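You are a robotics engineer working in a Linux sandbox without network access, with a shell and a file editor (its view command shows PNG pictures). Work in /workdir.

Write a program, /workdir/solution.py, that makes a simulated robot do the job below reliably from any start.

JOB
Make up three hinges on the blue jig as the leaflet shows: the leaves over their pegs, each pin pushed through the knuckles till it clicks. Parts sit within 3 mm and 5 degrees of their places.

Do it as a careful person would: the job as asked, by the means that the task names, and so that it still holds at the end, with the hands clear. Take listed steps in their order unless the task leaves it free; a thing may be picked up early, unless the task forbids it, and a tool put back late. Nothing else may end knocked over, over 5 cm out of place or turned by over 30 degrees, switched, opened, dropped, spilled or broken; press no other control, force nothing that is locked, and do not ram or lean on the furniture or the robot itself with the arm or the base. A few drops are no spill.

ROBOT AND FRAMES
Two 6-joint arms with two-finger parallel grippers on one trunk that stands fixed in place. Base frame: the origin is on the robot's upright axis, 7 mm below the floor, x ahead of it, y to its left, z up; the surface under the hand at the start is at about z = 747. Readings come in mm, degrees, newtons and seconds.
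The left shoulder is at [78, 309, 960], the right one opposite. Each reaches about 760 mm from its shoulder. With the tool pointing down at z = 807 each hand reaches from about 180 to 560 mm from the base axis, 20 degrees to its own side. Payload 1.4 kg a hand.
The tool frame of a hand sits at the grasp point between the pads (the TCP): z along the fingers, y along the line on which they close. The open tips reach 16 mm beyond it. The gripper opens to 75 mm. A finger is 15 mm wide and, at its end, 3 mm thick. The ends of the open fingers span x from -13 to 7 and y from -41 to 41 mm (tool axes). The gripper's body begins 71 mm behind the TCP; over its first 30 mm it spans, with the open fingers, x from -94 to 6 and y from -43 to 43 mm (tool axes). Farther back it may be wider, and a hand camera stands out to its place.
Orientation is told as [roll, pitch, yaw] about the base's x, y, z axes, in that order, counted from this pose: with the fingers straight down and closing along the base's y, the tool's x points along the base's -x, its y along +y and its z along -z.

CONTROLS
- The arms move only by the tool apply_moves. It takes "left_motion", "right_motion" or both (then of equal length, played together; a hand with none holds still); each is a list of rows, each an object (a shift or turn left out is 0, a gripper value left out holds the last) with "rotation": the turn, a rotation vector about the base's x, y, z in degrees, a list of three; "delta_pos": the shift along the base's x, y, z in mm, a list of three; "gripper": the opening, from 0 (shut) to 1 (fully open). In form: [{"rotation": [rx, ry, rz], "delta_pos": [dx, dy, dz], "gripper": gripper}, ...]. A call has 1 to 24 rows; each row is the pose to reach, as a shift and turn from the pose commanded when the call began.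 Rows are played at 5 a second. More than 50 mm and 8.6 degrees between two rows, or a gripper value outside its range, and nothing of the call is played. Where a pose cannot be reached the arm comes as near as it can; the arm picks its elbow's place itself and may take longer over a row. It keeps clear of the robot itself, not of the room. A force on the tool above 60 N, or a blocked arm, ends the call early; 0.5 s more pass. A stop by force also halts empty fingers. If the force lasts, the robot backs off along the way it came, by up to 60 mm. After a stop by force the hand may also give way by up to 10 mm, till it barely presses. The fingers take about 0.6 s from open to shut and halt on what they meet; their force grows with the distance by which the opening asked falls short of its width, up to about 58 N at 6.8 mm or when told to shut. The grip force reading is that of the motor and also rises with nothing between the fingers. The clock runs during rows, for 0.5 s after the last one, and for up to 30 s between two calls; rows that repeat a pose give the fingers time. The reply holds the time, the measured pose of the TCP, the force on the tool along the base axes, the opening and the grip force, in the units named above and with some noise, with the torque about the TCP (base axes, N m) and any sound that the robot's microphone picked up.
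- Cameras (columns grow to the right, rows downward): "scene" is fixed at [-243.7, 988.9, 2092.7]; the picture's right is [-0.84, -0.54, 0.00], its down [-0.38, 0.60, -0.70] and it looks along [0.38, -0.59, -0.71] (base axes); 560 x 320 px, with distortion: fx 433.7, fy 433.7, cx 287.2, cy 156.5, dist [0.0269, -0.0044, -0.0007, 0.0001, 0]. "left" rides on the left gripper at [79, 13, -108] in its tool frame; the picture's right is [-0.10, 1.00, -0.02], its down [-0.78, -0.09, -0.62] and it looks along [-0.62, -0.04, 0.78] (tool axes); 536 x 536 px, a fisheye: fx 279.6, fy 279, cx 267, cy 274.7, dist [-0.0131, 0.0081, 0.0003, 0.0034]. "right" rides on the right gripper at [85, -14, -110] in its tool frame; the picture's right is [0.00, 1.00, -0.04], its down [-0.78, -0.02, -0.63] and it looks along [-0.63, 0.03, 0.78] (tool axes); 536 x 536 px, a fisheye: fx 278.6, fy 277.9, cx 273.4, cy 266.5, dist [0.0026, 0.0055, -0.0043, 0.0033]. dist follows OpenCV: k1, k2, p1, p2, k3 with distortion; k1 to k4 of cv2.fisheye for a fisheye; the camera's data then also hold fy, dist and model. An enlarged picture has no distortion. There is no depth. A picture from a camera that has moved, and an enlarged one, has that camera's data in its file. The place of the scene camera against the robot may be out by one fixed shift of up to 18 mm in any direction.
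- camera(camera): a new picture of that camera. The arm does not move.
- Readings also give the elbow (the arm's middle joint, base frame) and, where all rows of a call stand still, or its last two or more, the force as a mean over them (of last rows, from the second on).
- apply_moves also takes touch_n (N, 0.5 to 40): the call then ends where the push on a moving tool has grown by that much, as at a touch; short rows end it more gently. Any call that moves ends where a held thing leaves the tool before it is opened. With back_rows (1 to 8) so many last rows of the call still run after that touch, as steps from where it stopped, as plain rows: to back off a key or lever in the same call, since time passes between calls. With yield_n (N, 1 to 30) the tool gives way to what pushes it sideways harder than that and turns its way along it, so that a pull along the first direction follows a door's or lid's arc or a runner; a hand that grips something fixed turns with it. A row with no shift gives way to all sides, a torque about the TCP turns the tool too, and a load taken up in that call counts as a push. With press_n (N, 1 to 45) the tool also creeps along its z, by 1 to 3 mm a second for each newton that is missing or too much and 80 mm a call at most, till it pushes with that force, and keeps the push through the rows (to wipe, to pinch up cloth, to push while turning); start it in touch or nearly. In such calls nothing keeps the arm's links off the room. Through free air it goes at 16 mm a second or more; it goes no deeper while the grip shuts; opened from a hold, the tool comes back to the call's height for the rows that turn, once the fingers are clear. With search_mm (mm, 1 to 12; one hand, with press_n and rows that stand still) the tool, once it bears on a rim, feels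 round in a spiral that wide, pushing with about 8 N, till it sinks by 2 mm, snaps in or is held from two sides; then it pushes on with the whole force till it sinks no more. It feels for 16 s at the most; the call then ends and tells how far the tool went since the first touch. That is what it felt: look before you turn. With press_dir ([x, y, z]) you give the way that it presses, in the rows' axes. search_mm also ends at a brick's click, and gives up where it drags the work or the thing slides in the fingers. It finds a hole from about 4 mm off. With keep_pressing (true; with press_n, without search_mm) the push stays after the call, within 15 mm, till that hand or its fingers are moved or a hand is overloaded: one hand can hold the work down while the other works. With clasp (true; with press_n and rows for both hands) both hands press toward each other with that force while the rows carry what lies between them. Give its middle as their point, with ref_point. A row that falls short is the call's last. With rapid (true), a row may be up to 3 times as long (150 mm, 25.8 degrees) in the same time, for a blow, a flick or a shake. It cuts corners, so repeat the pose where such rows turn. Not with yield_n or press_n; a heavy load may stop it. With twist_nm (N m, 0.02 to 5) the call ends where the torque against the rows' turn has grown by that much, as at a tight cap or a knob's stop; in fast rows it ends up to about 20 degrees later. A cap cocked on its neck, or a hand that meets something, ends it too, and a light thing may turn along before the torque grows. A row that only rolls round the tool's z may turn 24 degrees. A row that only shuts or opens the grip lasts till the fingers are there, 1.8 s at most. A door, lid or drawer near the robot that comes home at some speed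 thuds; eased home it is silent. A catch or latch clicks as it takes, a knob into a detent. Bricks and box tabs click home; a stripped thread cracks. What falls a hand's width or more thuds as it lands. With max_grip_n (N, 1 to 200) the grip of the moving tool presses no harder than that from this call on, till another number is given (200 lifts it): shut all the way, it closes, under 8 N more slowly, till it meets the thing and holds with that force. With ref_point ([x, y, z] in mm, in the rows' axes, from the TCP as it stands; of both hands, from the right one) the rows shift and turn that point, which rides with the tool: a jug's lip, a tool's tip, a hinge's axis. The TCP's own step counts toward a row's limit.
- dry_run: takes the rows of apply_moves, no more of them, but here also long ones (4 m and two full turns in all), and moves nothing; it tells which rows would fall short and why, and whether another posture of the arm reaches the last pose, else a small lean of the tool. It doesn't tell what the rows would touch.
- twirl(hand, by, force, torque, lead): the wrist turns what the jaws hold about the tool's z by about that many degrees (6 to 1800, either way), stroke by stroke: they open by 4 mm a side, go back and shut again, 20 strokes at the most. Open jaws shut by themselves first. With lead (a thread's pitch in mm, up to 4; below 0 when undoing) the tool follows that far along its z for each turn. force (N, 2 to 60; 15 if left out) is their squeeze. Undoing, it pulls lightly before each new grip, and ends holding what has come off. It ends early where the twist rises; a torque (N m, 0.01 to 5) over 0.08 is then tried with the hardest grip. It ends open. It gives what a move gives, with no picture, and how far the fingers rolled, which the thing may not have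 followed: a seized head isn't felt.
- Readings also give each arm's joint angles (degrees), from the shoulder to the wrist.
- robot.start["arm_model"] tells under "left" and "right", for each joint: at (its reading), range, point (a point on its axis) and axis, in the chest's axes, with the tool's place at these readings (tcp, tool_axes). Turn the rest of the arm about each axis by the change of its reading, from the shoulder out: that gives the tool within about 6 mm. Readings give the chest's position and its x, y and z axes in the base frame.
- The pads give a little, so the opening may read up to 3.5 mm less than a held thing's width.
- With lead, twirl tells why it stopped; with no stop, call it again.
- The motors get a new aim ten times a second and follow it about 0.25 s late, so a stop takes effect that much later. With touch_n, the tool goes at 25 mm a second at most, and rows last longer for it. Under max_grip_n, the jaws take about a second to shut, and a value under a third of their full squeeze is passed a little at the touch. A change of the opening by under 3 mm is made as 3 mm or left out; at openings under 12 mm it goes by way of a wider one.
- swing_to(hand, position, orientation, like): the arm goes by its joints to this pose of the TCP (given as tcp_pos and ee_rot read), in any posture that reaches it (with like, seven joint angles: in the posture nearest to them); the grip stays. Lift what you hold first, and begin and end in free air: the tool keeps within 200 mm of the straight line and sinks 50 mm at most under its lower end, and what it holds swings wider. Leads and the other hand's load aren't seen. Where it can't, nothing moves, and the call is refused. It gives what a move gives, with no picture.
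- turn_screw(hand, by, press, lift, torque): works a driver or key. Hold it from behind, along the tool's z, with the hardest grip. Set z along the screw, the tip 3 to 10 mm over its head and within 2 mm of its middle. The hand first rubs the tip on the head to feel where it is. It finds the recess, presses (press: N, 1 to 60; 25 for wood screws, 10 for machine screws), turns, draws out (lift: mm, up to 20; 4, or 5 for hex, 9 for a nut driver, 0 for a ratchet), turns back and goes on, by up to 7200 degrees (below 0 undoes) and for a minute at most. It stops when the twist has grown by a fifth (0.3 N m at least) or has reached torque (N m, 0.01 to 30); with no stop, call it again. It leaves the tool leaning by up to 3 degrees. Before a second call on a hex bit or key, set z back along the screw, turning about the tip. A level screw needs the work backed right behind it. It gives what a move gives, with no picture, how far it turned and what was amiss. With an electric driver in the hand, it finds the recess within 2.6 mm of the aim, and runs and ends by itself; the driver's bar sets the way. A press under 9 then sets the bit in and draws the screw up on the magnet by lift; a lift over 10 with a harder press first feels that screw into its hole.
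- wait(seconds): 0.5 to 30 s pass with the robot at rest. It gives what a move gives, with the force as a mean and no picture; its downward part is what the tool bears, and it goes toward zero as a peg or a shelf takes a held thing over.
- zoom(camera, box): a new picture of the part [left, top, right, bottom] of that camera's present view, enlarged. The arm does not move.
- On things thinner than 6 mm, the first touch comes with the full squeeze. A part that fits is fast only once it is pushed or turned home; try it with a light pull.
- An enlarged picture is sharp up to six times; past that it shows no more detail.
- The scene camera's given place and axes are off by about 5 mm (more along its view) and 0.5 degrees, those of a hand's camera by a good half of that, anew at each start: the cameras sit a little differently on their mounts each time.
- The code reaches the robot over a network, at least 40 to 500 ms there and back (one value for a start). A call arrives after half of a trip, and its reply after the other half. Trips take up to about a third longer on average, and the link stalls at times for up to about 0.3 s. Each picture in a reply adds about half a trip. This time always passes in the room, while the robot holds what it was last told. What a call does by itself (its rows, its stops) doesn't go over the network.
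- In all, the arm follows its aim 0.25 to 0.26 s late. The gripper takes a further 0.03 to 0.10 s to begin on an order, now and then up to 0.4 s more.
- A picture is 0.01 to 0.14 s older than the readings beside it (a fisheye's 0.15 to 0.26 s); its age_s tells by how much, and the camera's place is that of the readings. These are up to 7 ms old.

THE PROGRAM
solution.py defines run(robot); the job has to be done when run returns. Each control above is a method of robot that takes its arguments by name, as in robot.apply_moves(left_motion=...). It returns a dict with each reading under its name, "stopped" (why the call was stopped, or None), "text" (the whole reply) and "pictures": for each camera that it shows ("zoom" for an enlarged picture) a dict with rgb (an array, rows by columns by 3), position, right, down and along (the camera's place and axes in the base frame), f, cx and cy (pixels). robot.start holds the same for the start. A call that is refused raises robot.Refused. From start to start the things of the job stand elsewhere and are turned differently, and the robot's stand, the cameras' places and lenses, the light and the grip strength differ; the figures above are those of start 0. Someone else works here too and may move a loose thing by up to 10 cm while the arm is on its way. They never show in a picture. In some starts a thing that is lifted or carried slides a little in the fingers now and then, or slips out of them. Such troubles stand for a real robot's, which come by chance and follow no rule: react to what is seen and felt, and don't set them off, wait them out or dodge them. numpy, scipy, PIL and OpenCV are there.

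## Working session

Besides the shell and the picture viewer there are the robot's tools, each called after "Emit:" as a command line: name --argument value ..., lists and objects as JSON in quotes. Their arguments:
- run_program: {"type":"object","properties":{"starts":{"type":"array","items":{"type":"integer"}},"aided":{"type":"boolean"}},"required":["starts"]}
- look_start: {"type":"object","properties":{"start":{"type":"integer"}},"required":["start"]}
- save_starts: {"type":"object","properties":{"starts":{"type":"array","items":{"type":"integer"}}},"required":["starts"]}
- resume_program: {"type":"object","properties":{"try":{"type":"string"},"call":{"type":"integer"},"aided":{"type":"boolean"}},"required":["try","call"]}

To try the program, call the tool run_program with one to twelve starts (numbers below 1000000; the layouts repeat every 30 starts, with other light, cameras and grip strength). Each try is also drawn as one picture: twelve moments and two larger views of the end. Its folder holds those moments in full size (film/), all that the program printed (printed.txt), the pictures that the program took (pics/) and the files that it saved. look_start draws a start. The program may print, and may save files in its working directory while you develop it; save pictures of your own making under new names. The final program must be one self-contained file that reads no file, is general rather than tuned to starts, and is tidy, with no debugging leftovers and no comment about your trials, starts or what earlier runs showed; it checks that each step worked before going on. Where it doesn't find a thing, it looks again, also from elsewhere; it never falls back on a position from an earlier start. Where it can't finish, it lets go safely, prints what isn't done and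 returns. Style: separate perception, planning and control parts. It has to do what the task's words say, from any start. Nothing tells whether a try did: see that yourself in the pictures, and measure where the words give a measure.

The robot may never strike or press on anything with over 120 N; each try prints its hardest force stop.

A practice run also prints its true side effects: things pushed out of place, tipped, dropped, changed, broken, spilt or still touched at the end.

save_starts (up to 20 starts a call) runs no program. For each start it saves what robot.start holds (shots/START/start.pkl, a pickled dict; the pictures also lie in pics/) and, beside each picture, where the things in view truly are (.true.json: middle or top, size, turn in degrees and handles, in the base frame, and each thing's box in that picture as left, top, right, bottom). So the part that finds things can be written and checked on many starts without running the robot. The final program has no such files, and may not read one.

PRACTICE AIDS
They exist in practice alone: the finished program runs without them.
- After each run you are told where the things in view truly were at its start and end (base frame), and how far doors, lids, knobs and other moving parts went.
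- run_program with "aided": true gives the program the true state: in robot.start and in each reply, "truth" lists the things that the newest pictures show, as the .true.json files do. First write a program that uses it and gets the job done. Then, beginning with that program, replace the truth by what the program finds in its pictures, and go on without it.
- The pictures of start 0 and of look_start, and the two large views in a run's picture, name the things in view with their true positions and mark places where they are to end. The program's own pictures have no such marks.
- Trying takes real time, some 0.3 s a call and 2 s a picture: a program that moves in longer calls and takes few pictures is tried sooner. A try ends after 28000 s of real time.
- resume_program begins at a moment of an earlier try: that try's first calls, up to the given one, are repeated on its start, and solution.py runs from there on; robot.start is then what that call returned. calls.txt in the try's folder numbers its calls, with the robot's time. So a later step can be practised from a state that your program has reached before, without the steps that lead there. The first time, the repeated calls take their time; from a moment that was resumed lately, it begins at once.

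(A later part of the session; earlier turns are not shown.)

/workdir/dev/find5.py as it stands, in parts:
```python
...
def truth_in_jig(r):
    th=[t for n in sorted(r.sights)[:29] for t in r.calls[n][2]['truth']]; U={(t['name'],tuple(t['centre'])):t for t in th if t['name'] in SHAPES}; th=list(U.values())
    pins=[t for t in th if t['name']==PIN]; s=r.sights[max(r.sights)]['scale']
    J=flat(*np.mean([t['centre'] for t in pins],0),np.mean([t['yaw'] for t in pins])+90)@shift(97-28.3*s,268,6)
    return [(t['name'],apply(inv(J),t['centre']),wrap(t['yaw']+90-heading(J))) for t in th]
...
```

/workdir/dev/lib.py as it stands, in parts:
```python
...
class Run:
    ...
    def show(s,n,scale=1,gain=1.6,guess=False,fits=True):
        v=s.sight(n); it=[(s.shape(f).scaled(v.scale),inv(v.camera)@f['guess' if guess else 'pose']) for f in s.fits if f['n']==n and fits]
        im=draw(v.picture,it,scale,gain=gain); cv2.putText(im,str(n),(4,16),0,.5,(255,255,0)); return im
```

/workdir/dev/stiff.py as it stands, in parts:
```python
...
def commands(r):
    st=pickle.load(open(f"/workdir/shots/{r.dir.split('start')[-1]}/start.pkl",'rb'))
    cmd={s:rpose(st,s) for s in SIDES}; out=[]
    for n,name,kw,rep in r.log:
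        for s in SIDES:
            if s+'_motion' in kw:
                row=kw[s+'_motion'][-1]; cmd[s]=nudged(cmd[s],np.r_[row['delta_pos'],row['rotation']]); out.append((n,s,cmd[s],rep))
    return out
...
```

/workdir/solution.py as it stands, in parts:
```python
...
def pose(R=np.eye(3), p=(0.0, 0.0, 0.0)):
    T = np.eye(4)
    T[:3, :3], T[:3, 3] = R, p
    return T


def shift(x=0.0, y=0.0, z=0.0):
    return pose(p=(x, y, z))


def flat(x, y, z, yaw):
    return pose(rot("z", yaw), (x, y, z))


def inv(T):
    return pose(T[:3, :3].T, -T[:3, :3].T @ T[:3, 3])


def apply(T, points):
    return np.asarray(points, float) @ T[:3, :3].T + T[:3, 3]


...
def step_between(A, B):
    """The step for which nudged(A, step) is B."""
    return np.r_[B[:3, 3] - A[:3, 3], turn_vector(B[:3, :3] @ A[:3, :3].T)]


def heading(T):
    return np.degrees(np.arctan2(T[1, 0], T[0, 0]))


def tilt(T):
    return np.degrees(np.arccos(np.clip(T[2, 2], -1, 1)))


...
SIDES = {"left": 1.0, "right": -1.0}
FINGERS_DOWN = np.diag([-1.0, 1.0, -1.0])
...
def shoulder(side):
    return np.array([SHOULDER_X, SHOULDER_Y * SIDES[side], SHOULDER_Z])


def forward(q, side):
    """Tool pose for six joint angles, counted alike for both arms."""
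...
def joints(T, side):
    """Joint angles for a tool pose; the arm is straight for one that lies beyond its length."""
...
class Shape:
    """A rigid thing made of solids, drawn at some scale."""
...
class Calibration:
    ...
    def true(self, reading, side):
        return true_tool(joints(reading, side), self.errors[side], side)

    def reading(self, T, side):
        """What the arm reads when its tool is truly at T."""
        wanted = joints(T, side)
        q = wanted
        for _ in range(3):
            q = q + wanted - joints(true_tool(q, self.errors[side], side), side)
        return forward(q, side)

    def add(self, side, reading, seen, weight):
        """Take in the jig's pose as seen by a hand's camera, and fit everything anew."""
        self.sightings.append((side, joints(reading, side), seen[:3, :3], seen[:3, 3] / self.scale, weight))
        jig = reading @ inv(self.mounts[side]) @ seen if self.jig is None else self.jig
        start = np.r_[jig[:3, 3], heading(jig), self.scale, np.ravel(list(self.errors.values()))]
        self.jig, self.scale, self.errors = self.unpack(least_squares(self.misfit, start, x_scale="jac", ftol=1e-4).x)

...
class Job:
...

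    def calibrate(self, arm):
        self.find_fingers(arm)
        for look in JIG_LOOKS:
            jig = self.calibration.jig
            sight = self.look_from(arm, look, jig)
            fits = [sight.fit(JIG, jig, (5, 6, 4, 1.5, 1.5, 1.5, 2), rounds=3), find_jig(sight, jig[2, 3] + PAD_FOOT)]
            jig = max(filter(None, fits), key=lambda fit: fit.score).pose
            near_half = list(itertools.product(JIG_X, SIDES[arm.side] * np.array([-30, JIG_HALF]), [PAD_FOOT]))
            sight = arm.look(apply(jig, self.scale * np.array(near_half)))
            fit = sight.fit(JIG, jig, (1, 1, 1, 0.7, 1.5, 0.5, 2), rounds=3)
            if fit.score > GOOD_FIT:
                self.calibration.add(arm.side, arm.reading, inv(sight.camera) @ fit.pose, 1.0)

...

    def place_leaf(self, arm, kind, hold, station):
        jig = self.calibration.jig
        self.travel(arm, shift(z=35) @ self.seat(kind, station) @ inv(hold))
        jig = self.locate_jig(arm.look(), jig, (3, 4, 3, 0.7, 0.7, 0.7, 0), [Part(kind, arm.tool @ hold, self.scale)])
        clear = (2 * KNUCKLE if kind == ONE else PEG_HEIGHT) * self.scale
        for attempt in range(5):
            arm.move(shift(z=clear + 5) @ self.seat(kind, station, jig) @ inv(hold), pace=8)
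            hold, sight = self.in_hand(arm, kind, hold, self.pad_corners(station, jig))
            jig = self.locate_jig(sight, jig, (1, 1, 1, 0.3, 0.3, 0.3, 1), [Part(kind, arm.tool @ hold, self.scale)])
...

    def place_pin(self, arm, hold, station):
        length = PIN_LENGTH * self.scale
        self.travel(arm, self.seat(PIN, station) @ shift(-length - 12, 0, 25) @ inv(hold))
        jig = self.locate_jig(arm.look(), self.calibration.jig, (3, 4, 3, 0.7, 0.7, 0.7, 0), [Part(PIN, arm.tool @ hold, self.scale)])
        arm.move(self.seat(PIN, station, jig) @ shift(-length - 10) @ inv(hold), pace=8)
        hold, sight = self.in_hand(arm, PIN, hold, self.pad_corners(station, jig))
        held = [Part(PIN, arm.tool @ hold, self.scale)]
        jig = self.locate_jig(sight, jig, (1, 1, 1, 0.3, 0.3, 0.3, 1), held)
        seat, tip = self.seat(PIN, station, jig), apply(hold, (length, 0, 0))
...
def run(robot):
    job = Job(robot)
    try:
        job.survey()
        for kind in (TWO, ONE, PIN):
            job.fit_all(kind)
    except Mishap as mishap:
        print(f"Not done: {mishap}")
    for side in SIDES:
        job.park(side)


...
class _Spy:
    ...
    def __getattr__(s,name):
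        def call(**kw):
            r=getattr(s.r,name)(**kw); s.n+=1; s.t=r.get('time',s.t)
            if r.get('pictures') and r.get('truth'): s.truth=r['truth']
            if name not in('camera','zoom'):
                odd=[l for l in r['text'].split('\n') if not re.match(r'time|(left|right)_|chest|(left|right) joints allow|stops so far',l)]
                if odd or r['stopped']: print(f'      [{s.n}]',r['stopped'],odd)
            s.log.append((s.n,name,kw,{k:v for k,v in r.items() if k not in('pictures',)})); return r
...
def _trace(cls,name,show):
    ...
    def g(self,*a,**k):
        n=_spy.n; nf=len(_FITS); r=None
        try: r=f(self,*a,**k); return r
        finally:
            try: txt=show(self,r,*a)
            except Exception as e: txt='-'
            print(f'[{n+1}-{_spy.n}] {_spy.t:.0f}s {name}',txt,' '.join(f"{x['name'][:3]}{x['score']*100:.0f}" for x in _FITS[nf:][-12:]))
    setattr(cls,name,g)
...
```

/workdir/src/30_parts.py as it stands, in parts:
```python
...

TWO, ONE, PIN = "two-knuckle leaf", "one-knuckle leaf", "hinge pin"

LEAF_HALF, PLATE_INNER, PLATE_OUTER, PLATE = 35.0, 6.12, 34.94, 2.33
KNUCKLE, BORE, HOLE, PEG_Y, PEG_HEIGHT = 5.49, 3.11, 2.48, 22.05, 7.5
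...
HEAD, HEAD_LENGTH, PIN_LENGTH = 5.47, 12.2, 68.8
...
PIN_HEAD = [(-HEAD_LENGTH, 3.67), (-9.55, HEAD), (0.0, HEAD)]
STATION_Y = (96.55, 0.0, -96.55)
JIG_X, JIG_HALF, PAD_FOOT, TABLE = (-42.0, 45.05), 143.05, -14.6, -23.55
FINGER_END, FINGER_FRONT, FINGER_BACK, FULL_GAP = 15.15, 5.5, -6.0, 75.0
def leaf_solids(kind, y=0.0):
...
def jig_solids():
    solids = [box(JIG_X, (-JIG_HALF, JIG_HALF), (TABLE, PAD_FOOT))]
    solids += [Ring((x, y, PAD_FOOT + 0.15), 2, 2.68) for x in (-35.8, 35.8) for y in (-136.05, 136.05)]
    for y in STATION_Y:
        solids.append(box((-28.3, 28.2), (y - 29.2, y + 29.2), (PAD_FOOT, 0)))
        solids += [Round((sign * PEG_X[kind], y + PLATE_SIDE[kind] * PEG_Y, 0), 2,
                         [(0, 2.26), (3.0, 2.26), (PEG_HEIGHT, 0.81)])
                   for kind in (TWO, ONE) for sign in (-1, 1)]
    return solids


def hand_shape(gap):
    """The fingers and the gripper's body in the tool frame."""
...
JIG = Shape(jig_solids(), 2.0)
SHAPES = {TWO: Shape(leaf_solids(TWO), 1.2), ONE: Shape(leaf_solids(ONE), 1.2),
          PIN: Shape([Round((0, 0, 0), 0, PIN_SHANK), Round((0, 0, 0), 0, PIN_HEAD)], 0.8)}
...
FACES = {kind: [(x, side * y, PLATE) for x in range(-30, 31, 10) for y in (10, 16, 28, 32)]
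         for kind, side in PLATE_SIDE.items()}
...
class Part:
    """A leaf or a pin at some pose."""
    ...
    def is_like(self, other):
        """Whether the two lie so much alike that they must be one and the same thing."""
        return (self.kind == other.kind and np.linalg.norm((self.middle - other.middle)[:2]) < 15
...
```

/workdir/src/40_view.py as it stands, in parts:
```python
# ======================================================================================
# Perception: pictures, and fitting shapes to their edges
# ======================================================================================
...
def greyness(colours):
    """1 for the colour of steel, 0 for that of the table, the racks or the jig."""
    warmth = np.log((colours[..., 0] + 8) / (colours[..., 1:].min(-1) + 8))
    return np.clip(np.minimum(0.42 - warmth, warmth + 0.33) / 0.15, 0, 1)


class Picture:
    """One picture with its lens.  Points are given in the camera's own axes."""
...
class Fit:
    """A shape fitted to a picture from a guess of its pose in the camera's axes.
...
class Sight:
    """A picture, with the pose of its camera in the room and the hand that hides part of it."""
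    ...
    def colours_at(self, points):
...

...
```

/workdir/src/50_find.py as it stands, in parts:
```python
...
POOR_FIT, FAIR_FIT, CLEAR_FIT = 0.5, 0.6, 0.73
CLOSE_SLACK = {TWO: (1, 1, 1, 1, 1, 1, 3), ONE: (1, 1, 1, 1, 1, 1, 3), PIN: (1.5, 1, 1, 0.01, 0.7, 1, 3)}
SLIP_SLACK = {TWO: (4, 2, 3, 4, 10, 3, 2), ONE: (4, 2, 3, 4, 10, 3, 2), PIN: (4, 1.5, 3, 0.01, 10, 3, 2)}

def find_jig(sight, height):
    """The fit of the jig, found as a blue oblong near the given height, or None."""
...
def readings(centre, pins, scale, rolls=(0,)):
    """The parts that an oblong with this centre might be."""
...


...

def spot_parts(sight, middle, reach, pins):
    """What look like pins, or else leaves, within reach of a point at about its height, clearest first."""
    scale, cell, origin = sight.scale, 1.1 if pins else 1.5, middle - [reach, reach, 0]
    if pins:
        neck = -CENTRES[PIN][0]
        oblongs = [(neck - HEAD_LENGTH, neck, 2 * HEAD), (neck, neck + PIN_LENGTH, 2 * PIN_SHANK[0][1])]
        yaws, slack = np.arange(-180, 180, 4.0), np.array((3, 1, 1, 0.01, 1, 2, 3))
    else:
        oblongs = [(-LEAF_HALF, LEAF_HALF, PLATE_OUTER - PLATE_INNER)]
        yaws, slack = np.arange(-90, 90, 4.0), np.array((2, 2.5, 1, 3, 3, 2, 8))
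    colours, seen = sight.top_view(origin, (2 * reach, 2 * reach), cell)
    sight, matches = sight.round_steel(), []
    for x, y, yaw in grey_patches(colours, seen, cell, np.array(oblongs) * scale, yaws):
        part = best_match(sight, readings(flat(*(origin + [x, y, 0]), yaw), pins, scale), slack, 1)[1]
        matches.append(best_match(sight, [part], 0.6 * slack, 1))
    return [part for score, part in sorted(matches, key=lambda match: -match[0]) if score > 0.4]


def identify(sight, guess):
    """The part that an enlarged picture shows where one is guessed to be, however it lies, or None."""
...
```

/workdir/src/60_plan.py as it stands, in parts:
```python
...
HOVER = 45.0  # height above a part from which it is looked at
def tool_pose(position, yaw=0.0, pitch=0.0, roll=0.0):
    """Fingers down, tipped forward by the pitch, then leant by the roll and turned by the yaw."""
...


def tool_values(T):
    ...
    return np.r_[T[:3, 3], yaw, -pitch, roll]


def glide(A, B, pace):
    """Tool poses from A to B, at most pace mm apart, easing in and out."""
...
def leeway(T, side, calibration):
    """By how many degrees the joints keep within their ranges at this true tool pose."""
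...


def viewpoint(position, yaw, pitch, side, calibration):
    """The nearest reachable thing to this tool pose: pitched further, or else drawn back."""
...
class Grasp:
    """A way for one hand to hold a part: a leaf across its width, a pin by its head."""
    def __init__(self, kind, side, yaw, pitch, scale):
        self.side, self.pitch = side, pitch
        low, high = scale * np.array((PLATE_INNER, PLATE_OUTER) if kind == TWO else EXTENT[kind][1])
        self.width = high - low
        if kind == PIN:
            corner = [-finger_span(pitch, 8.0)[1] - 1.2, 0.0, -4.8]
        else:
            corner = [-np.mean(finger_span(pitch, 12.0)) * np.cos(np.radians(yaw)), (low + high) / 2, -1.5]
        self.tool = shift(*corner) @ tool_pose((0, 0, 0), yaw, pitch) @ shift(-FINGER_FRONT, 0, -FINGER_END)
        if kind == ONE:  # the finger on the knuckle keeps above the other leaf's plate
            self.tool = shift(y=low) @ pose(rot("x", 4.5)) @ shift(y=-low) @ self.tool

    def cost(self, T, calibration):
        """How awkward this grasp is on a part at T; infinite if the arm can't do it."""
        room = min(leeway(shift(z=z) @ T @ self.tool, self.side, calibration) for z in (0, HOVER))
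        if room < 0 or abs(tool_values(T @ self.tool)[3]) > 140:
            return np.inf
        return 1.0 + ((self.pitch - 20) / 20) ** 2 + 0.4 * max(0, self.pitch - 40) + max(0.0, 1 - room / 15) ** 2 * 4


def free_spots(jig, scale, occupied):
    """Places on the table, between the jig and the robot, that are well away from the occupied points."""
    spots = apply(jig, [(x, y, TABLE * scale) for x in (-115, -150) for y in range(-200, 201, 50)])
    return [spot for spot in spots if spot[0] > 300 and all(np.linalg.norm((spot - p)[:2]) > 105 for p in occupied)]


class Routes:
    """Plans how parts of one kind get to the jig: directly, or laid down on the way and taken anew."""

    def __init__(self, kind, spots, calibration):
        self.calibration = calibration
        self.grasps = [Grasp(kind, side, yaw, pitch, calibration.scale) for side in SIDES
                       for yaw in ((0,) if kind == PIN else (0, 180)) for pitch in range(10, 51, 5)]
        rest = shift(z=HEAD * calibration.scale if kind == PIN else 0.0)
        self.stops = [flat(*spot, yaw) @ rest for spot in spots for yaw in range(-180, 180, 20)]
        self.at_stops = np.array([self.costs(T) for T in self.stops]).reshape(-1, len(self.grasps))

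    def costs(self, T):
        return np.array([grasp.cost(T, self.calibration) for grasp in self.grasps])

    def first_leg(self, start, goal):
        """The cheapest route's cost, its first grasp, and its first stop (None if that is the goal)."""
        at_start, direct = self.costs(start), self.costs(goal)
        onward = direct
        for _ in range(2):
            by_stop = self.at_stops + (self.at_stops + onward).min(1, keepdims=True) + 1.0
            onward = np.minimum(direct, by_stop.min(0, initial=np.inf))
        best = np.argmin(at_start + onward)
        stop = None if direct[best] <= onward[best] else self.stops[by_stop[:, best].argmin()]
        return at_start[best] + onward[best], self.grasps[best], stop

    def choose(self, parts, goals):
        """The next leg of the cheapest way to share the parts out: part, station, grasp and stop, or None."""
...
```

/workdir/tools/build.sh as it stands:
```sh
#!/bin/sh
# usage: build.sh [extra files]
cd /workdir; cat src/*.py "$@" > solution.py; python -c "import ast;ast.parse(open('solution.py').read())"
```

```bash
cd /workdir && python - <<'EOF'
p='src/40_view.py'; s=open(p).read()
s=s.replace("np.minimum(0.42 - warmth, warmth + 0.33) / 0.15","np.minimum(0.45 - warmth, warmth + 0.3) / 0.15")
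open(p,'w').write(s)
p='src/50_find.py'; s=open(p).read()
s=s.replace('''def spot_parts(''','''def gleams(sight, pin):
    """Whether the pin is brighter than what lies on either side of it."""
    left, middle, right = (sight.colours_at(apply(pin.pose @ shift(y=y), FACES[PIN])).min(1) + 8 for y in (-5, 0, 5))
    return min(np.median(middle / left), np.median(middle / right)) > 1.1


def spot_parts(''')
s=s.replace('''    return [part for score, part in sorted(matches, key=lambda match: -match[0]) if score > 0.4]''','''    return [part for score, part in sorted(matches, key=lambda match: -match[0])
            if score > 0.4 and (not pins or gleams(sight, part))]''')
open(p,'w').write(s)

p='src/60_plan.py'; s=open(p).read()
a=s.index("    def cost(self, T, calibration):")
s=s[:a]+'''    def cost(self, T, calibration):
        """How awkward this grasp is on a part at T; infinite if the arm can't do it."""
        yaw, pitch, roll = tool_values(T @ self.tool)[3:]
        if abs(yaw) > 140 or abs(roll) > 40 or not -25 < pitch < 52:
            return np.inf
        room = min(leeway(shift(z=z) @ T @ self.tool, self.side, calibration) for z in (0, HOVER))
        if room < 0:
            return np.inf
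        return 1.0 + ((self.pitch - self.best_pitch) / 20) ** 2 + 0.4 * max(0, pitch - 40) + 4 * max(0, 1 - room / 15) ** 2


def grasps_for(kind, scale):
    return [Grasp(kind, side, yaw, pitch, scale) for side in SIDES
            for yaw in ((0,) if kind == PIN else (0, 180)) for pitch in range(10, 51, 5)]


class Bench:
    """What is known of the work: the jig, the loose parts, and the (kind, station) of those fitted."""

    def __init__(self):
        self.calibration = Calibration()
        self.loose, self.fitted, self.racks = [], set(), []

    def seat(self, kind, station, jig=None):
        """Where a part of this kind belongs."""
        offset = (-LEAF_HALF, STATION_Y[station], KNUCKLE) if kind == PIN else (0, STATION_Y[station], 0)
        return (self.calibration.jig if jig is None else jig) @ shift(*self.calibration.scale * np.array(offset))

    def seated(self, kind, station, jig=None):
        return Part(kind, self.seat(kind, station, jig), self.calibration.scale)

    def vacant(self, kind):
        return [station for station in STATIONS if (kind, station) not in self.fitted]

    def missing(self, kind):
        return sum(part.kind == kind for part in self.loose) < len(self.vacant(kind))

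    def knows(self, part):
        return any(part.is_like(other) for other in self.loose + [self.seated(*seat) for seat in self.fitted])

    def jig_shape(self):
        """The jig with the leaves that are on it."""
        leaves = [leaf_solids(kind, STATION_Y[station]) for kind, station in sorted(self.fitted) if kind != PIN]
        return Shape(sum(leaves, JIG.solids), JIG.spacing)

    def spots(self):
        """Places on the table in front of the jig."""
        level = TABLE * self.calibration.scale
        return apply(self.calibration.jig, [(x, y, level) for x in (-115, -150) for y in range(-100, 101, 50)])

    def is_free(self, spot):
        return all(np.linalg.norm((spot - point)[:2]) > 100 for point in self.racks + [p.middle for p in self.loose])


class Routes:
    """Plans how parts of one kind get to the jig: directly, or laid down on the way and taken anew."""

    def __init__(self, kind, bench):
        self.kind, self.bench, self.grasps = kind, bench, grasps_for(kind, bench.calibration.scale)
        rest = shift(z=HEAD * bench.calibration.scale if kind == PIN else 0.0)
        self.stops = [flat(*spot, yaw) @ rest for spot in bench.spots() for yaw in range(-180, 180, 20)]
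        self.at_stops = np.array([self.costs(T) for T in self.stops])

    def costs(self, T):
        return np.array([grasp.cost(T, self.bench.calibration) for grasp in self.grasps])

    def first_leg(self, start, goal):
        """The cheapest route's cost, its first grasp, and its first stop (None if that is the goal)."""
        at_stops = self.at_stops + [[0.0 if self.bench.is_free(T[:3, 3]) else np.inf] for T in self.stops]
        at_start, direct = self.costs(start), self.costs(goal)
        onward = direct
        for _ in range(2):
            by_stop = at_stops + (at_stops + onward).min(1, keepdims=True) + 1.0
            onward = np.minimum(direct, by_stop.min(0))
        best = np.argmin(at_start + onward)
        stop = None if direct[best] <= onward[best] else self.stops[by_stop[:, best].argmin()]
        return at_start[best] + onward[best], self.grasps[best], stop

    def next_leg(self):
        """The next leg of the cheapest way to share the parts out: part, station, grasp and stop, or None.

        A part that lies on top of something goes first.
        """
        parts = [part for part in self.bench.loose if part.kind == self.kind]
        stations, pads = self.bench.vacant(self.kind), self.bench.calibration.jig[2, 3]
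        legs = {(part, n): self.first_leg(part.pose, self.bench.seat(self.kind, n)) for part in parts for n in stations}
        count = min(len(parts), len(stations))
        shares = [list(zip(some, order)) for some in itertools.combinations(parts, count)
                  for order in itertools.permutations(stations, count)]
        share = min(shares, key=lambda pairs: sum(min(legs[pair][0], 100.0) for pair in pairs))

        def rank(pair):
            return legs[pair][0] - 50 * (tilt(pair[0].pose) > 6 or pair[0].middle[2] > pads - 1)

        pair = min(share, key=rank, default=None)
        return pair + legs[pair][1:] if pair and np.isfinite(legs[pair][0]) else None


'''
s=s.replace("self.side, self.pitch = side, pitch","self.side, self.pitch, self.best_pitch = side, pitch, 15 if kind == PIN else 20")
open(p,'w').write(s)
p='src/30_parts.py'; s=open(p).read()
s=s.replace("STATION_Y = (96.55, 0.0, -96.55)",'STATION_Y = {"left": 96.55, "middle": 0.0, "right": -96.55}').replace("for y in STATION_Y:","for y in STATION_Y.values():")
open(p,'w').write(s)
p='src/60_plan.py'; s=open(p).read(); s=s.replace("in STATIONS","in STATION_Y"); open(p,'w').write(s)
EOF
cat > src/70_arm.py <<'EOF'
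# ======================================================================================
# Control: one arm
# ======================================================================================

LAG = np.array([0.1, 0.28, 0.12, 0.08, 0.1, 0.1])  # friction holds each joint back by this
STIFFNESS = np.array([80.0, 80.0, 80.0, 10.0, 10.0, 10.0])  # N m per radian
MOST_ROWS = 24


class Mishap(Exception):
    """A step did not turn out as it should."""


class Arm:
    """One arm with its gripper and camera.  Poses asked for and told are true ones, not readings."""

    def __init__(self, robot, side, calibration):
        self.robot, self.side, self.calibration, self.clicked = robot, side, calibration, False
        self.note(robot.start)
        self.command, self.opening, self.trim = self.reading, FULL_GAP, np.zeros(6)
        self.lens = Picture(robot.start["pictures"][side])
        calibration.mounts[side] = inv(self.lens.read_pose) @ self.reading

    @property
    def tool(self):
        return self.calibration.true(self.reading, self.side)

    @property
    def mount(self):
        return self.calibration.mounts[self.side]

    def note(self, reply):
        turned = Rotation.from_euler("xyz", reply[f"{self.side}_ee_rot"], degrees=True).as_matrix()
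        self.reading = pose(turned @ FINGERS_DOWN, reply[f"{self.side}_tcp_pos"])
        self.gap = reply[f"{self.side}_finger_gap"]

    def call(self, control, **arguments):
        try:
            reply = control(**arguments)
        except self.robot.Refused as refusal:
            raise Mishap(f"a call was refused: {refusal}") from refusal
        self.clicked |= bool(re.search("heard:.*(snap|click)", reply["text"]))
        return reply

    def play(self, commands):
        """Send a row for each commanded pose."""
        for first in range(0, len(commands), MOST_ROWS):
            batch = commands[first:first + MOST_ROWS]
            steps = [step_between(self.command, T).tolist() for T in batch]
            rows = [{"delta_pos": s[:3], "rotation": s[3:], "gripper": float(self.opening / FULL_GAP)} for s in steps]
            reply = self.call(self.robot.apply_moves, **{f"{self.side}_motion": rows})
            self.note(reply)
            self.command = batch[-1]
            if reply["stopped"] or "out of reach" in reply["text"]:
                self.command, self.trim = self.reading, np.zeros(6)
                if reply["stopped"]:
                    raise Mishap(reply["stopped"])
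                return

    def give(self, q, force, point):
        """By how much the joints give when a point of the tool pushes with this force."""
        here = apply(forward(q, self.side), point)
        levers = [(apply(forward(q + step, self.side), point) - here) / np.radians(0.1) for step in 0.1 * np.eye(6)]
        return np.degrees(np.dot(levers, force) / 1000 / STIFFNESS)

    def move(self, *waypoints, pace=30.0, force=(0, 0, 0), point=(0, 0, 0)):
        """Go through the tool poses at some mm a row, aiming past the last by the joints' lag and give."""
        wanted = [self.calibration.reading(T, self.side) for T in waypoints]
        goal = joints(wanted[-1], self.side)
        way = goal - joints(([self.reading] + wanted)[-2], self.side)
        wanted[-1] = forward(goal + self.trim + LAG * np.tanh(way / 0.2) + self.give(goal, force, point), self.side)
        rows = [T for A, B in zip([self.command] + wanted, wanted) for T in glide(A, B, pace)]
        self.play(rows + rows[-1:])

    def settle(self, T, tolerance, tries=8, point=(0, 0, 0)):
        """Correct the pose till a point of the tool is within the tolerance (x, y, z) of its aim."""
        goal = joints(self.calibration.reading(T, self.side), self.side)
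        for _ in range(tries):
            if (np.abs(apply(T, point) - apply(self.tool, point)) < tolerance).all():
                return
            self.move(T, pace=4.0)
            self.trim = np.clip(0.8 * self.trim + 0.3 * (goal - joints(self.reading, self.side)), -0.4, 0.4)

    def travel(self, T, height):
        """Go to T, by way of the given height unless it lies straight above or below; True if it got there."""
        ends = self.tool, T
        over = [shift(z=max(0.0, height - end[2, 3])) @ end for end in ends]
        near = np.linalg.norm((T - ends[0])[:2, 3]) < 12 and np.linalg.norm(step_between(*ends)[3:]) < 10
        self.trim = np.zeros(6)
        self.move(*[top for top, end in zip(over, ends) if not near and end[2, 3] < height - 5], T)
        astray = step_between(self.command, self.reading)
        if np.linalg.norm(astray[:3]) > 9 or np.linalg.norm(astray[3:]) > 2.2:
            self.command = self.reading
        if np.linalg.norm(self.tool[:3, 3] - T[:3, 3]) > 8:
            self.move(T)
        return np.linalg.norm(self.tool[:3, 3] - T[:3, 3]) < 12

    def grip(self, opening):
        self.opening = opening
        self.play([self.command] * 3)

    def look(self, points=None):
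        """A picture from the hand's camera, enlarged round the given points if there are any."""
        camera = self.tool @ inv(self.mount)
        if points is None:
            data = self.call(self.robot.camera, camera=self.side)["pictures"][self.side]
        else:
            frame = self.lens.frame(apply(inv(camera), points))
            data = self.call(self.robot.zoom, camera=self.side, box=frame)["pictures"]["zoom"]
        return Sight(Picture(data), camera, (hand_shape(self.gap), self.mount, 1.2), self.calibration.scale)


EOF
cat > src/75_scout.py <<'EOF'
# ======================================================================================
# Control: getting about and looking round
# ======================================================================================

TABLE_GUESS = 750.0
TRAVEL_HEIGHT = 46.0  # of the grasp point above the pads

# Looks are (position, yaw, pitch) of the left hand, mirrored for the right: the first in the
# base frame, the others about the jig or about the place where something went missing.
FIRST_LOOKS = [((450, 150, 930), 0, 25), ((420, 0, 950), -15, 20), ((400, 280, 980), 0, 20)]
JIG_LOOKS = [((-90, 60, 130), 0, 12), ((-50, 95, 80), -40, 5), ((-40, 70, 60), 20, 22), ((0, 97, 45), 0, 20),
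             ((-10, 0, 50), 0, 22)]
PART_LOOKS = [((10, 310, 100), 0, 15), ((-80, 280, 70), 0, 12)]
FURTHER_LOOKS = [((x, y, 90), 0, 10) for y in (220, 380, 60, 500) for x in (30, -70, -170)]
NEAR_LOOKS = [((0, 0, 100), 0, 12), ((-40, 40, 75), -20, 10), ((25, -30, 80), 15, 15)]


class Scout:
    """Moves the hands about, one at a time, and keeps the bench up to date with what they see."""

    def __init__(self, robot):
        self.bench = Bench()
        self.calibration = self.bench.calibration
        self.arms = {side: Arm(robot, side, self.calibration) for side in SIDES}
        self.arm = self.arms["left"]

    @property
    def scale(self):
        return self.calibration.scale

    def park(self, side):
        arm, home = self.arms[side], tool_pose((280, 430 * SIDES[side], 960))
        if np.linalg.norm(arm.tool[:3, 3] - home[:3, 3]) > 70:
            arm.travel(home, min(900, arm.tool[2, 3] + 70))

    def use(self, side):
        """Work with the open hand of that side from now on, with the other one out of its way."""
        for other in SIDES.keys() - {side}:
            self.park(other)
        self.arm = self.arms[side]
        self.arm.opening = FULL_GAP

    def sides(self):
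        """Both sides, the one in use first."""
        return sorted(SIDES, key=lambda side: side != self.arm.side)

    def travel(self, T):
        if not self.arm.travel(T, self.calibration.jig[2, 3] + TRAVEL_HEIGHT):
            raise Mishap(f"the {self.arm.side} arm did not get where it was sent")

    def go_to_look(self, look, origin):
        (position, yaw, pitch), sign = look, SIDES[self.arm.side]
        T = viewpoint(apply(origin, np.multiply(position, (1, sign, 1))), heading(origin) + sign * yaw, pitch,
                      self.arm.side, self.calibration)
        if T is not None:
            self.arm.travel(T, T[2, 3])

    def discover_jig(self):
        for look, side in itertools.product(FIRST_LOOKS, SIDES):
            self.use(side)
            self.go_to_look(look, np.eye(4))
            sight = self.arm.look()
            fit = find_jig(sight, TABLE_GUESS)
            if fit:
                self.calibration.add(side, self.arm.reading, inv(sight.camera) @ fit.pose, 0.15)
                return
        raise Mishap("the jig is not to be seen")

    def find_fingers(self):
        """Measure where the camera sits on its hand, from the fingertips over the bare table."""
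        arm, fits = self.arm, []
        for y in (95, 20, 170):
            self.go_to_look(((-190, y, 110), 0, 0), self.calibration.jig)
            sight = arm.look(apply(arm.tool, [(0, -40, 8), (0, 40, 8)]))
            fits.append(Fit(sight.picture, hand_shape(FULL_GAP), arm.mount, (3, 2, 4, 0.2, 0.2, 0.2, 0)))
            if fits[-1].score > CLEAR_FIT:
                break
        self.calibration.mounts[arm.side] = max(fits, key=lambda fit: fit.score).pose

    def calibrate(self):
        """Learn the arm's errors by looking at the jig from several postures."""
        self.find_fingers()
        near_half = list(itertools.product(JIG_X, SIDES[self.arm.side] * np.array([-30, JIG_HALF]), [PAD_FOOT]))
        for look in JIG_LOOKS:
            jig = self.calibration.jig
            self.go_to_look(look, jig)
            sight = self.arm.look()
            fits = [sight.fit(JIG, jig, (5, 6, 4, 1.5, 1.5, 1.5, 2), rounds=3), find_jig(sight, jig[2, 3] + PAD_FOOT)]
            jig = max(filter(None, fits), key=lambda fit: fit.score).pose
            sight = self.arm.look(apply(jig, self.scale * np.array(near_half)))
            fit = sight.fit(JIG, jig, (1, 1, 1, 0.7, 1.5, 0.5, 2), rounds=3)
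            if fit.score > FAIR_FIT:
                self.calibration.add(self.arm.side, self.arm.reading, inv(sight.camera) @ fit.pose, 1.0)

    def scan(self, look, origin, kinds):
        """Look for parts of these kinds from one place, and have a closer look at each that is new."""
        self.go_to_look(look, origin)
        sight = self.arm.look()
        below = np.r_[self.arm.tool[:2, 3], self.calibration.jig[2, 3] - 11]
        for pins in sorted({kind == PIN for kind in kinds}):
            for guess in spot_parts(sight, below, 170, pins)[:6]:
                if not self.bench.knows(guess):
                    part = identify(self.arm.look(guess.corners), guess)
                    if part and abs(part.middle[2] - below[2]) < 35 and not self.bench.knows(part):
                        self.bench.loose.append(part)

    def search(self, kinds, place=None):
        """Look round the given place, then everywhere, till no part of these kinds is missing."""
        looks = []
        if place is not None:
            nearer = min(SIDES, key=lambda side: np.linalg.norm(place - shoulder(side)) - 60 * (side == self.arm.side))
            looks += [(nearer, look, shift(*place[:2], self.calibration.jig[2, 3])) for look in NEAR_LOOKS]
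        for group in (PART_LOOKS, FURTHER_LOOKS):
            looks += [(side, look, self.calibration.jig) for side in self.sides() for look in group]
        for side, look, origin in looks:
            if not any(self.bench.missing(kind) for kind in kinds):
                return
            self.use(side)
            self.scan(look, origin, kinds)

    def survey(self):
        self.discover_jig()
        for side in self.sides():
            self.use(side)
            self.calibrate()
        self.search(STEPS)
        self.bench.racks = [part.middle for part in self.bench.loose]

    def locate_jig(self, sight, guess, slack, covers=()):
        """The jig's pose as this camera sees it from here, or None."""
        for widening in (1, 2.5):
            fit = sight.fit(self.bench.jig_shape(), guess, widening * np.array(slack), covers, rounds=3)
            if fit.score > FAIR_FIT:
                break
        return fit.pose if fit.score > POOR_FIT else None

    def round_station(self, station, jig):
        """Points that frame a station."""
        corners = [(-48, -40, TABLE), (-48, 40, TABLE), (35, -36, 12), (35, 36, 12)]
        return apply(self.bench.seat(TWO, station, jig), self.scale * np.array(corners))


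EOF
cat > src/80_job.py <<'EOF'
# ======================================================================================
# Control: the job
# ======================================================================================

MOST_LEGS = 45
MOST_PUSH = 38.0  # N
HOLD_DOWN = 0.2  # the share of the push that keeps the hinge down on its pegs
NUDGES = [(0, 0), (0, 0), (0.6, 0), (-0.6, 0), (0, 0.6), (0, -0.6), (1.1, 0), (-1.1, 0)]  # of the aim, try by try


def offset(seat, T):
    """Shift and turn of T from the seat, in the seat's axes."""
    return step_between(np.eye(4), inv(seat) @ T)


class Fitter(Scout):
    """Takes the parts to the jig and fits them."""

    def __init__(self, robot):
        super().__init__(robot)
        self.routes = {}
        self.kind, self.hold = None, None  # what is being fitted, and its pose in the tool's frame while held
        self.last_place = None  # where a part went missing

    @property
    def held(self):
        return Part(self.kind, self.arm.tool @ self.hold, self.scale)

    def carry(self, T, pace, **push):
        """Move the held part to the pose T."""
        self.arm.move(T @ inv(self.hold), pace=pace, **push)

    def view_held(self, also=()):
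        """Measure how the part lies in the hand, and return the picture."""
        if self.arm.gap < 3:
            raise Mishap(f"the {self.kind} has slipped out of the hand")
        sight = self.arm.look(np.r_[self.held.corners, np.reshape(also, (-1, 3))])
        fits = []
        for slack in (CLOSE_SLACK[self.kind], SLIP_SLACK[self.kind]):
            fits.append(sight.fit(SHAPES[self.kind], self.held.pose, slack, rounds=3))
            if fits[-1].score > CLEAR_FIT:
                break
        fit = max(fits, key=lambda fit: fit.score)
        if fit.score < FAIR_FIT:
            raise Mishap(f"the {self.kind} is not seen in the hand")
        self.hold = inv(self.arm.tool) @ fit.pose
        return sight

    def approach(self, T):
        """Bring the held part to T, near the jig, and return the jig's rough pose as seen from there."""
        self.travel(T @ inv(self.hold))
        jig = self.locate_jig(self.arm.look(), self.calibration.jig, (3, 4, 3, 0.7, 0.7, 0.7, 0), [self.held])
        return self.calibration.jig if jig is None else jig

    def line_up(self, station, jig):
        """Measure the held part and the jig in one picture, and return the jig's pose."""
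        sight = self.view_held(self.round_station(station, jig))
        jig = self.locate_jig(sight, jig, JIG_SLACK, [self.held])
        if jig is None:
            raise Mishap("the jig does not look as it should")
        return jig

    # ----- taking up and laying down

    def pick(self, part, grasp):
        self.use(grasp.side)
        arm = self.arm
        self.travel(shift(z=HOVER) @ part.pose @ grasp.tool)
        self.bench.loose.remove(part)
        seen = identify(arm.look(part.corners), part)
        if not seen or not seen.is_like(part):
            if seen and not self.bench.knows(seen):
                self.bench.loose.append(seen)
            raise Mishap(f"the {part.kind} does not lie where it was seen")
        arm.opening = grasp.width + 9
        for rise in (0.0, 1.2, -1.0, 2.0):
            arm.move(shift(z=14) @ seen.pose @ grasp.tool, pace=12)
            arm.settle(shift(z=14) @ seen.pose @ grasp.tool, (1.5, 1.5, 2), tries=3)
            fit = arm.look(seen.corners).fit(SHAPES[seen.kind], seen.pose, CLOSE_SLACK[seen.kind], rounds=3)
            if fit.score < FAIR_FIT:
                raise Mishap(f"the {part.kind} has moved")
            seen.pose = fit.pose
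            T = shift(z=rise) @ seen.pose @ grasp.tool
            arm.move(T, pace=5)
            arm.settle(T, (1.5, 1.5, 0.6), tries=5)
            arm.grip(0.0)
            if abs(arm.gap - grasp.width + 1.3) < 1.8:
                self.hold = inv(arm.tool) @ seen.pose
                arm.move(shift(z=25) @ arm.tool, pace=8)
                self.view_held()
                return
            arm.grip(max(arm.gap, grasp.width) + 9)
        raise Mishap(f"the fingers do not close on the {part.kind}")

    def let_go(self):
        self.hold = None
        self.arm.grip(min(FULL_GAP, max(arm_gap := self.arm.gap, 8) + 8))
        self.arm.move(shift(z=HOVER - 10) @ self.arm.tool, pace=10)

    def lay_down(self, T):
        """Lay the held part on the table."""
        self.travel(shift(z=15) @ T @ inv(self.hold))
        self.view_held()
        self.lower(T)

    def lower(self, T):
        """Lower the held part till it rests near T, and let go of it."""
        for height in range(3, -14, -2):
            self.carry(shift(z=height) @ T, 4)
            if self.held.pose[2, 3] - T[2, 3] - height > 3.5:
                break
        self.bench.loose.append(self.held)
        self.let_go()

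    # ----- the leaves

    def place_leaf(self, station):
        """Put the held leaf over its pegs."""
        clear = (2 * KNUCKLE if self.kind == ONE else PEG_HEIGHT) * self.scale
        jig = self.approach(shift(z=32) @ self.bench.seat(self.kind, station))
        for nudge in NUDGES:
            self.carry(shift(z=clear + 5) @ self.bench.seat(self.kind, station, jig), 8)
            jig = self.line_up(station, jig)
            seat = self.bench.seat(self.kind, station, jig)
            self.arm.settle(seat @ shift(*nudge, clear + 1.5) @ inv(self.hold), (0.5, 0.5, 1.0))
            self.carry(seat @ shift(*nudge, clear - 5), 2)
            if offset(seat, self.held.pose)[2] < clear - 1.5:
                self.carry(seat @ shift(z=0.5), 2)
                if offset(seat, self.held.pose)[2] < PEG_HEIGHT * self.scale - 2:
                    self.let_go()
                    self.inspect(station, jig)
                    return
        raise Mishap(f"the {self.kind} does not go over its pegs")

    # ----- the pins

    def place_pin(self, station):
        """Feed the held pin into the knuckles as far as it goes freely, then push it home."""
        length = PIN_LENGTH * self.scale
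        jig = self.approach(self.bench.seat(PIN, station) @ shift(-length - 12, 0, 25))
        for up, across in NUDGES:
            self.carry(self.bench.seat(PIN, station, jig) @ shift(-length - 9), 6)
            jig = self.line_up(station, jig)
            seat = self.bench.seat(PIN, station, jig)
            self.arm.settle(seat @ shift(-length - 4, across, up) @ inv(self.hold), (1.5, 0.6, 0.6),
                            point=apply(self.hold, (length, 0, 0)))
            self.carry(seat @ shift(-length + 4, across, up), 2)
            self.carry(seat @ shift(-length + 17), 3)
            if offset(seat, self.held.pose)[0] > -length + 11:
                self.push_pin(station, jig)
                return
        self.carry(self.bench.seat(PIN, station, jig) @ shift(-length - 12), 6)
        raise Mishap("the pin does not find the bore")

    def push_pin(self, station, jig):
        """Push the held pin along the bore with a slowly growing force till it clicks, and let go."""
        arm, unloaded = self.arm, self.bench.seat(PIN, station, jig)
        seat, loaded, arm.clicked, arm.trim = unloaded, jig, False, np.zeros(6)
        x = offset(seat, self.held.pose)[0]
        force, viewed = 0.0, (x, 0.0)
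        try:
            for _ in range(120):
                if arm.clicked or force > MOST_PUSH:
                    break
                push = seat[:3, :3] @ (force, 0.0, -HOLD_DOWN * force)
                self.carry(seat @ shift(x + 3), 2, force=push, point=apply(self.hold, (-x, 0, 0)))
                gone = offset(seat, self.held.pose)[0] - x
                print("   push", round(force, 1), offset(seat, self.held.pose).round(1))
                force = max(0.0, force + 0.16 * (4 - gone))
                if abs(x + gone - viewed[0]) > 12 or abs(force - viewed[1]) > 2.4:
                    sight = arm.look(self.round_station(station, loaded))
                    seen = self.locate_jig(sight, loaded, 2 * np.array(JIG_SLACK), [self.held])
                    loaded, viewed = loaded if seen is None else seen, (x + gone, force)
                    seat = self.bench.seat(PIN, station, loaded)
                    print("   seen", offset(seat, self.held.pose).round(1))
                x = offset(seat, self.held.pose)[0]
            self.carry(unloaded @ shift(min(x, 0.0)), 10)
        finally:
            self.let_go()
        self.inspect(station, jig)

    # ----- checking

    def inspect(self, station, jig):
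        """Check that the part just fitted at this station is in its place."""
        self.arm.grip(FULL_GAP)
        sight = self.arm.look(self.round_station(station, jig))
        expected = self.bench.seated(self.kind, station, jig)
        seen = self.locate_jig(sight, jig, JIG_SLACK, [expected])
        jig = jig if seen is None else seen
        seat = self.bench.seat(self.kind, station, jig)
        others = [self.bench.seated(kind, station, jig) for kind in STEPS if (kind, station) in self.bench.fitted]
        fit = sight.fit(SHAPES[self.kind], seat, SEATED_SLACK[self.kind], others, rounds=3)
        print("   seated?", round(fit.score, 2), offset(seat, fit.pose).round(1))
        if fit.score < POOR_FIT or np.abs(offset(seat, fit.pose)).max() > 2.0:
            raise Mishap(f"the {self.kind} of the {station} hinge is not in its place")
        self.bench.fitted.add((self.kind, station))

    def recover(self):
        """After a mishap, get the hand empty and clear of everything."""
        self.last_place = self.arm.tool[:3, 3]
        if self.hold is not None and self.arm.gap > 3:
            stop = self.routes[self.kind].nearest_stop(self.held.pose, self.hold, self.arm.side)
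            self.travel(shift(z=15) @ stop @ inv(self.hold))
            self.lower(stop)
        elif self.hold is not None or self.arm.tool[2, 3] < self.calibration.jig[2, 3] + 20:
            self.let_go()

    # ----- the steps of the leaflet

    def next_leg(self):
        """Move one part of the present kind onward; False if none can be."""
        if self.kind not in self.routes:
            self.routes[self.kind] = Routes(self.kind, self.bench)
        self.search([self.kind], self.last_place)
        leg = self.routes[self.kind].next_leg()
        if leg is None:
            return False
        part, station, grasp, stop = leg
        self.pick(part, grasp)
        if stop is not None:
            self.lay_down(stop)
        elif self.kind == PIN:
            self.place_pin(station)
        else:
            self.place_leaf(station)
        return True

    def assemble(self):
        for _ in range(MOST_LEGS):
            self.kind = next((kind for kind in STEPS if self.bench.vacant(kind)), None)
            try:
                if self.kind is None or not self.next_leg():
                    return
            except Mishap as mishap:
                print(f"Trying again: {mishap}")
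                self.recover()


def run(robot):
    fitter = Fitter(robot)
    try:
        fitter.survey()
        fitter.assemble()
    except Mishap as mishap:
        print(f"Giving up: {mishap}")
    for side in SIDES:
        fitter.park(side)
    for kind in STEPS:
        for station in fitter.bench.vacant(kind):
            print(f"Not done: the {kind} of the {station} hinge")
EOF
python - <<'EOF'
p='/workdir/src/80_job.py'; s=open(p).read(); s=s.replace("max(arm_gap := self.arm.gap, 8)","max(self.arm.gap, 8)"); open(p,'w').write(s)
p='/workdir/src/30_parts.py'; s=open(p).read()
s=s.replace('"one-knuckle leaf", "hinge pin"\n','"one-knuckle leaf", "hinge pin"\nSTEPS = (TWO, ONE, PIN)  # the order of the leaflet\n'); open(p,'w').write(s)
p='/workdir/src/50_find.py'; s=open(p).read()
a=s.index("CLOSE_SLACK"); b=s.index("SLIP_SLACK")
s=s[:a]+'''JIG_SLACK = (1, 1, 1, 0.3, 0.3, 0.3, 1)
SEATED_SLACK = {TWO: (1.5, 1.5, 2, 4, 3, 2, 1), ONE: (1.5, 1.5, 2, 4, 3, 2, 1), PIN: (3, 0.4, 0.3, 0.01, 0.3, 0.3, 0)}
CLOSE_SLACK = {TWO: (2, 2, 1.5, 1.5, 1.5, 1.5, 4), ONE: (2, 2, 1.5, 1.5, 1.5, 1.5, 4), PIN: (2, 1.5, 1.5, 0.01, 1, 1.5, 4)}
'''+s[b:]; open(p,'w').write(s)
p='/workdir/src/60_plan.py'; s=open(p).read()
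s=s.replace('''    def first_leg(self''','''    def nearest_stop(self, start, hold, side):
        """The free stop to which a hand best takes a part that it holds at the start."""
        def effort(T):
            step = step_between(start, T)
            room = leeway(T @ inv(hold), side, self.bench.calibration)
            return not self.bench.is_free(T[:3, 3]), max(0, 10 - room), np.linalg.norm(step * [1, 1, 1, 3, 3, 3])

        return min(self.stops, key=effort)

    def first_leg(self'''); open(p,'w').write(s)
EOF
cat > dev/debug.py <<'EOF'


# ---------------- development logging (not part of the final program)
import pickle, re, traceback, builtins, time as _time
np.set_printoptions(precision=2,suppress=True,linewidth=200)
_LOG=open('dev.txt','w')
def print(*a):
    builtins.print(re.sub(r'(?<=\S) +',' ',' '.join(map(str,a))).replace('[ ','['),file=_LOG,flush=True)
    if str(a[0]).startswith(('Trying','Giving','Not done')): builtins.print(str(a[0])[:90])
class _Spy:
    def __init__(s,robot): s.r=robot; s.start=robot.start; s.Refused=robot.Refused; s.n=0; s.log=[]; s.t=0; s.truth=None
    def __getattr__(s,name):
        def call(**kw):
            r=getattr(s.r,name)(**kw); s.n+=1; s.t=r.get('time',s.t)
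            if r.get('pictures') and r.get('truth'): s.truth=r['truth']
            odd=[l for l in r['text'].split('\n') if not re.match(r'time|(left|right)_|chest|(left|right) joints allow|stops so far',l) and (name not in('camera','zoom') or 'heard' in l)]
            if odd: print(f'      [{s.n}]',odd)
            s.log.append((s.n,name,kw,{k:v for k,v in r.items() if k not in('pictures',)})); return r
        return call
_FITS=[]; _spy=None
def _name(shape): return {id(v):k for k,v in SHAPES.items()}.get(id(shape),'jig')
_fit=Sight.fit
def _fit2(self,shape,guess,slack,others=(),rounds=2,**kw):
    f=_fit(self,shape,guess,slack,others,rounds,**kw)
    if rounds>1 and hasattr(self,'n'): _FITS.append(dict(n=self.n,name=_name(shape),guess=guess,slack=slack,pose=f.pose,score=f.score,share=f.share,doubt=f.doubt,others=[(p.kind,p.pose) for p in others]))
    return f
Sight.fit=_fit2
_SIGHTS={}
_look=Arm.look
def _look2(self,points=None):
    v=_look(self,points); v.n=_spy.n; _SIGHTS[v.n]=dict(side=self.side,camera=v.camera,gap=self.gap,mount=self.mount,scale=v.scale,reading=self.reading,jig=self.calibration.jig,zoom=points is not None); return v
Arm.look=_look2
def _trace(cls,name,show):
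    f=getattr(cls,name)
    def g(self,*a,**k):
        n=_spy.n; nf=len(_FITS); r=None; self._known=list(self.bench.loose)
        try: r=f(self,*a,**k); return r
        finally:
            try: txt=show(self,r,*a)
            except Exception as e: txt='-'
            print(f'[{n+1}-{_spy.n}] {_spy.t:.0f}s {name}',txt,' '.join(f"{x['name'][0]}{x['score']*100:.0f}" for x in _FITS[nf:][-14:]))
    setattr(cls,name,g)
def _rel(job,T): return offset(job.calibration.jig,T).round(0).astype(int)
_trace(Scout,'calibrate',lambda s,r:f'{s.arm.side} scale {s.scale:.3f} jig {s.calibration.jig[:3,3].round()} {heading(s.calibration.jig):.1f} err {s.calibration.errors[s.arm.side][:6].round(1)}')
_trace(Scout,'scan',lambda s,r,*a:s.arm.side+''.join(f' {p.kind[:3]}{_rel(s,p.pose)}' for p in s.bench.loose if p not in s._known))
_trace(Fitter,'pick',lambda s,r,p,g:f'{p.kind[:3]} {g.side} p{g.pitch} at {_rel(s,p.pose)} gap-width {s.arm.gap-g.width:.1f} hold {offset(np.eye(4),g.tool@s.hold).round(1) if s.hold is not None else None}')
_trace(Fitter,'lower',lambda s,r,T:f'{_rel(s,T)} -> {_rel(s,s.bench.loose[-1].pose)}')
_trace(Fitter,'place_leaf',lambda s,r,n:f'{s.kind[:3]} {n}')
_trace(Fitter,'place_pin',lambda s,r,n:f'{n}')
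_run=run; _JOB=[]
_init=Fitter.__init__
def _init2(self,robot): _init(self,robot); _JOB.append(self)
Fitter.__init__=_init2
def run(robot):
    global _spy
    _spy=_Spy(robot); t=_time.process_time()
    try: _run(_spy)
    except Exception: builtins.print(traceback.format_exc()[-200:]); print(traceback.format_exc())
    finally:
        c=_JOB[0].calibration
        pickle.dump(dict(log=_spy.log,fits=_FITS,sights=_SIGHTS,truth=robot.start.get('truth'),cal=(c.errors,c.mounts,c.jig,c.scale),start={k:v for k,v in robot.start.items() if k!='pictures'}),open('log.pkl','wb')); print('cpu',round(_time.process_time()-t))
EOF
tools/build.sh dev/debug.py; sed -i 's/r.sights\[max/r.sights[max/' dev/find5.py; (python dev/find5.py 011_start{0,1} 012_start4 > /tmp/a.txt & python dev/find5.py 012_start{5,6} > /tmp/b.txt; wait); cat /tmp/a.txt /tmp/b.txt; python -m pyflakes solution.py 2>&1 | head
```

```text
t0 || 73 68 65 | 76 53 50 || 64 X40 | 57 54 52 || 74 71 60 X42 X42 | X60 || 67 56 |
t1 || 73 71 70 X49 | 61 55 X47 || 73 68 | 59 54 50 || 69 68 56 | || 61 60 |
t4 || 79 78 71 X53 X44 | 54 X47 46 46 || 74 73 X41 X41 | 55 53 48 || 71 67 64 X47 | || 66 62 X43 |
t5 || 55 51 48 X43 | 51 49 X48 47 || 57 53 X42 X40 | 52 46 44 X41 || 79 71 69 X54 X51 | X56 || 75 62 X46 |
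t6 || 75 72 69 | 54 51 49 || 73 70 | 50 50 48 || 82 78 70 X44 | X41 || 77 70 |
python3.13: No module named pyflakes
```

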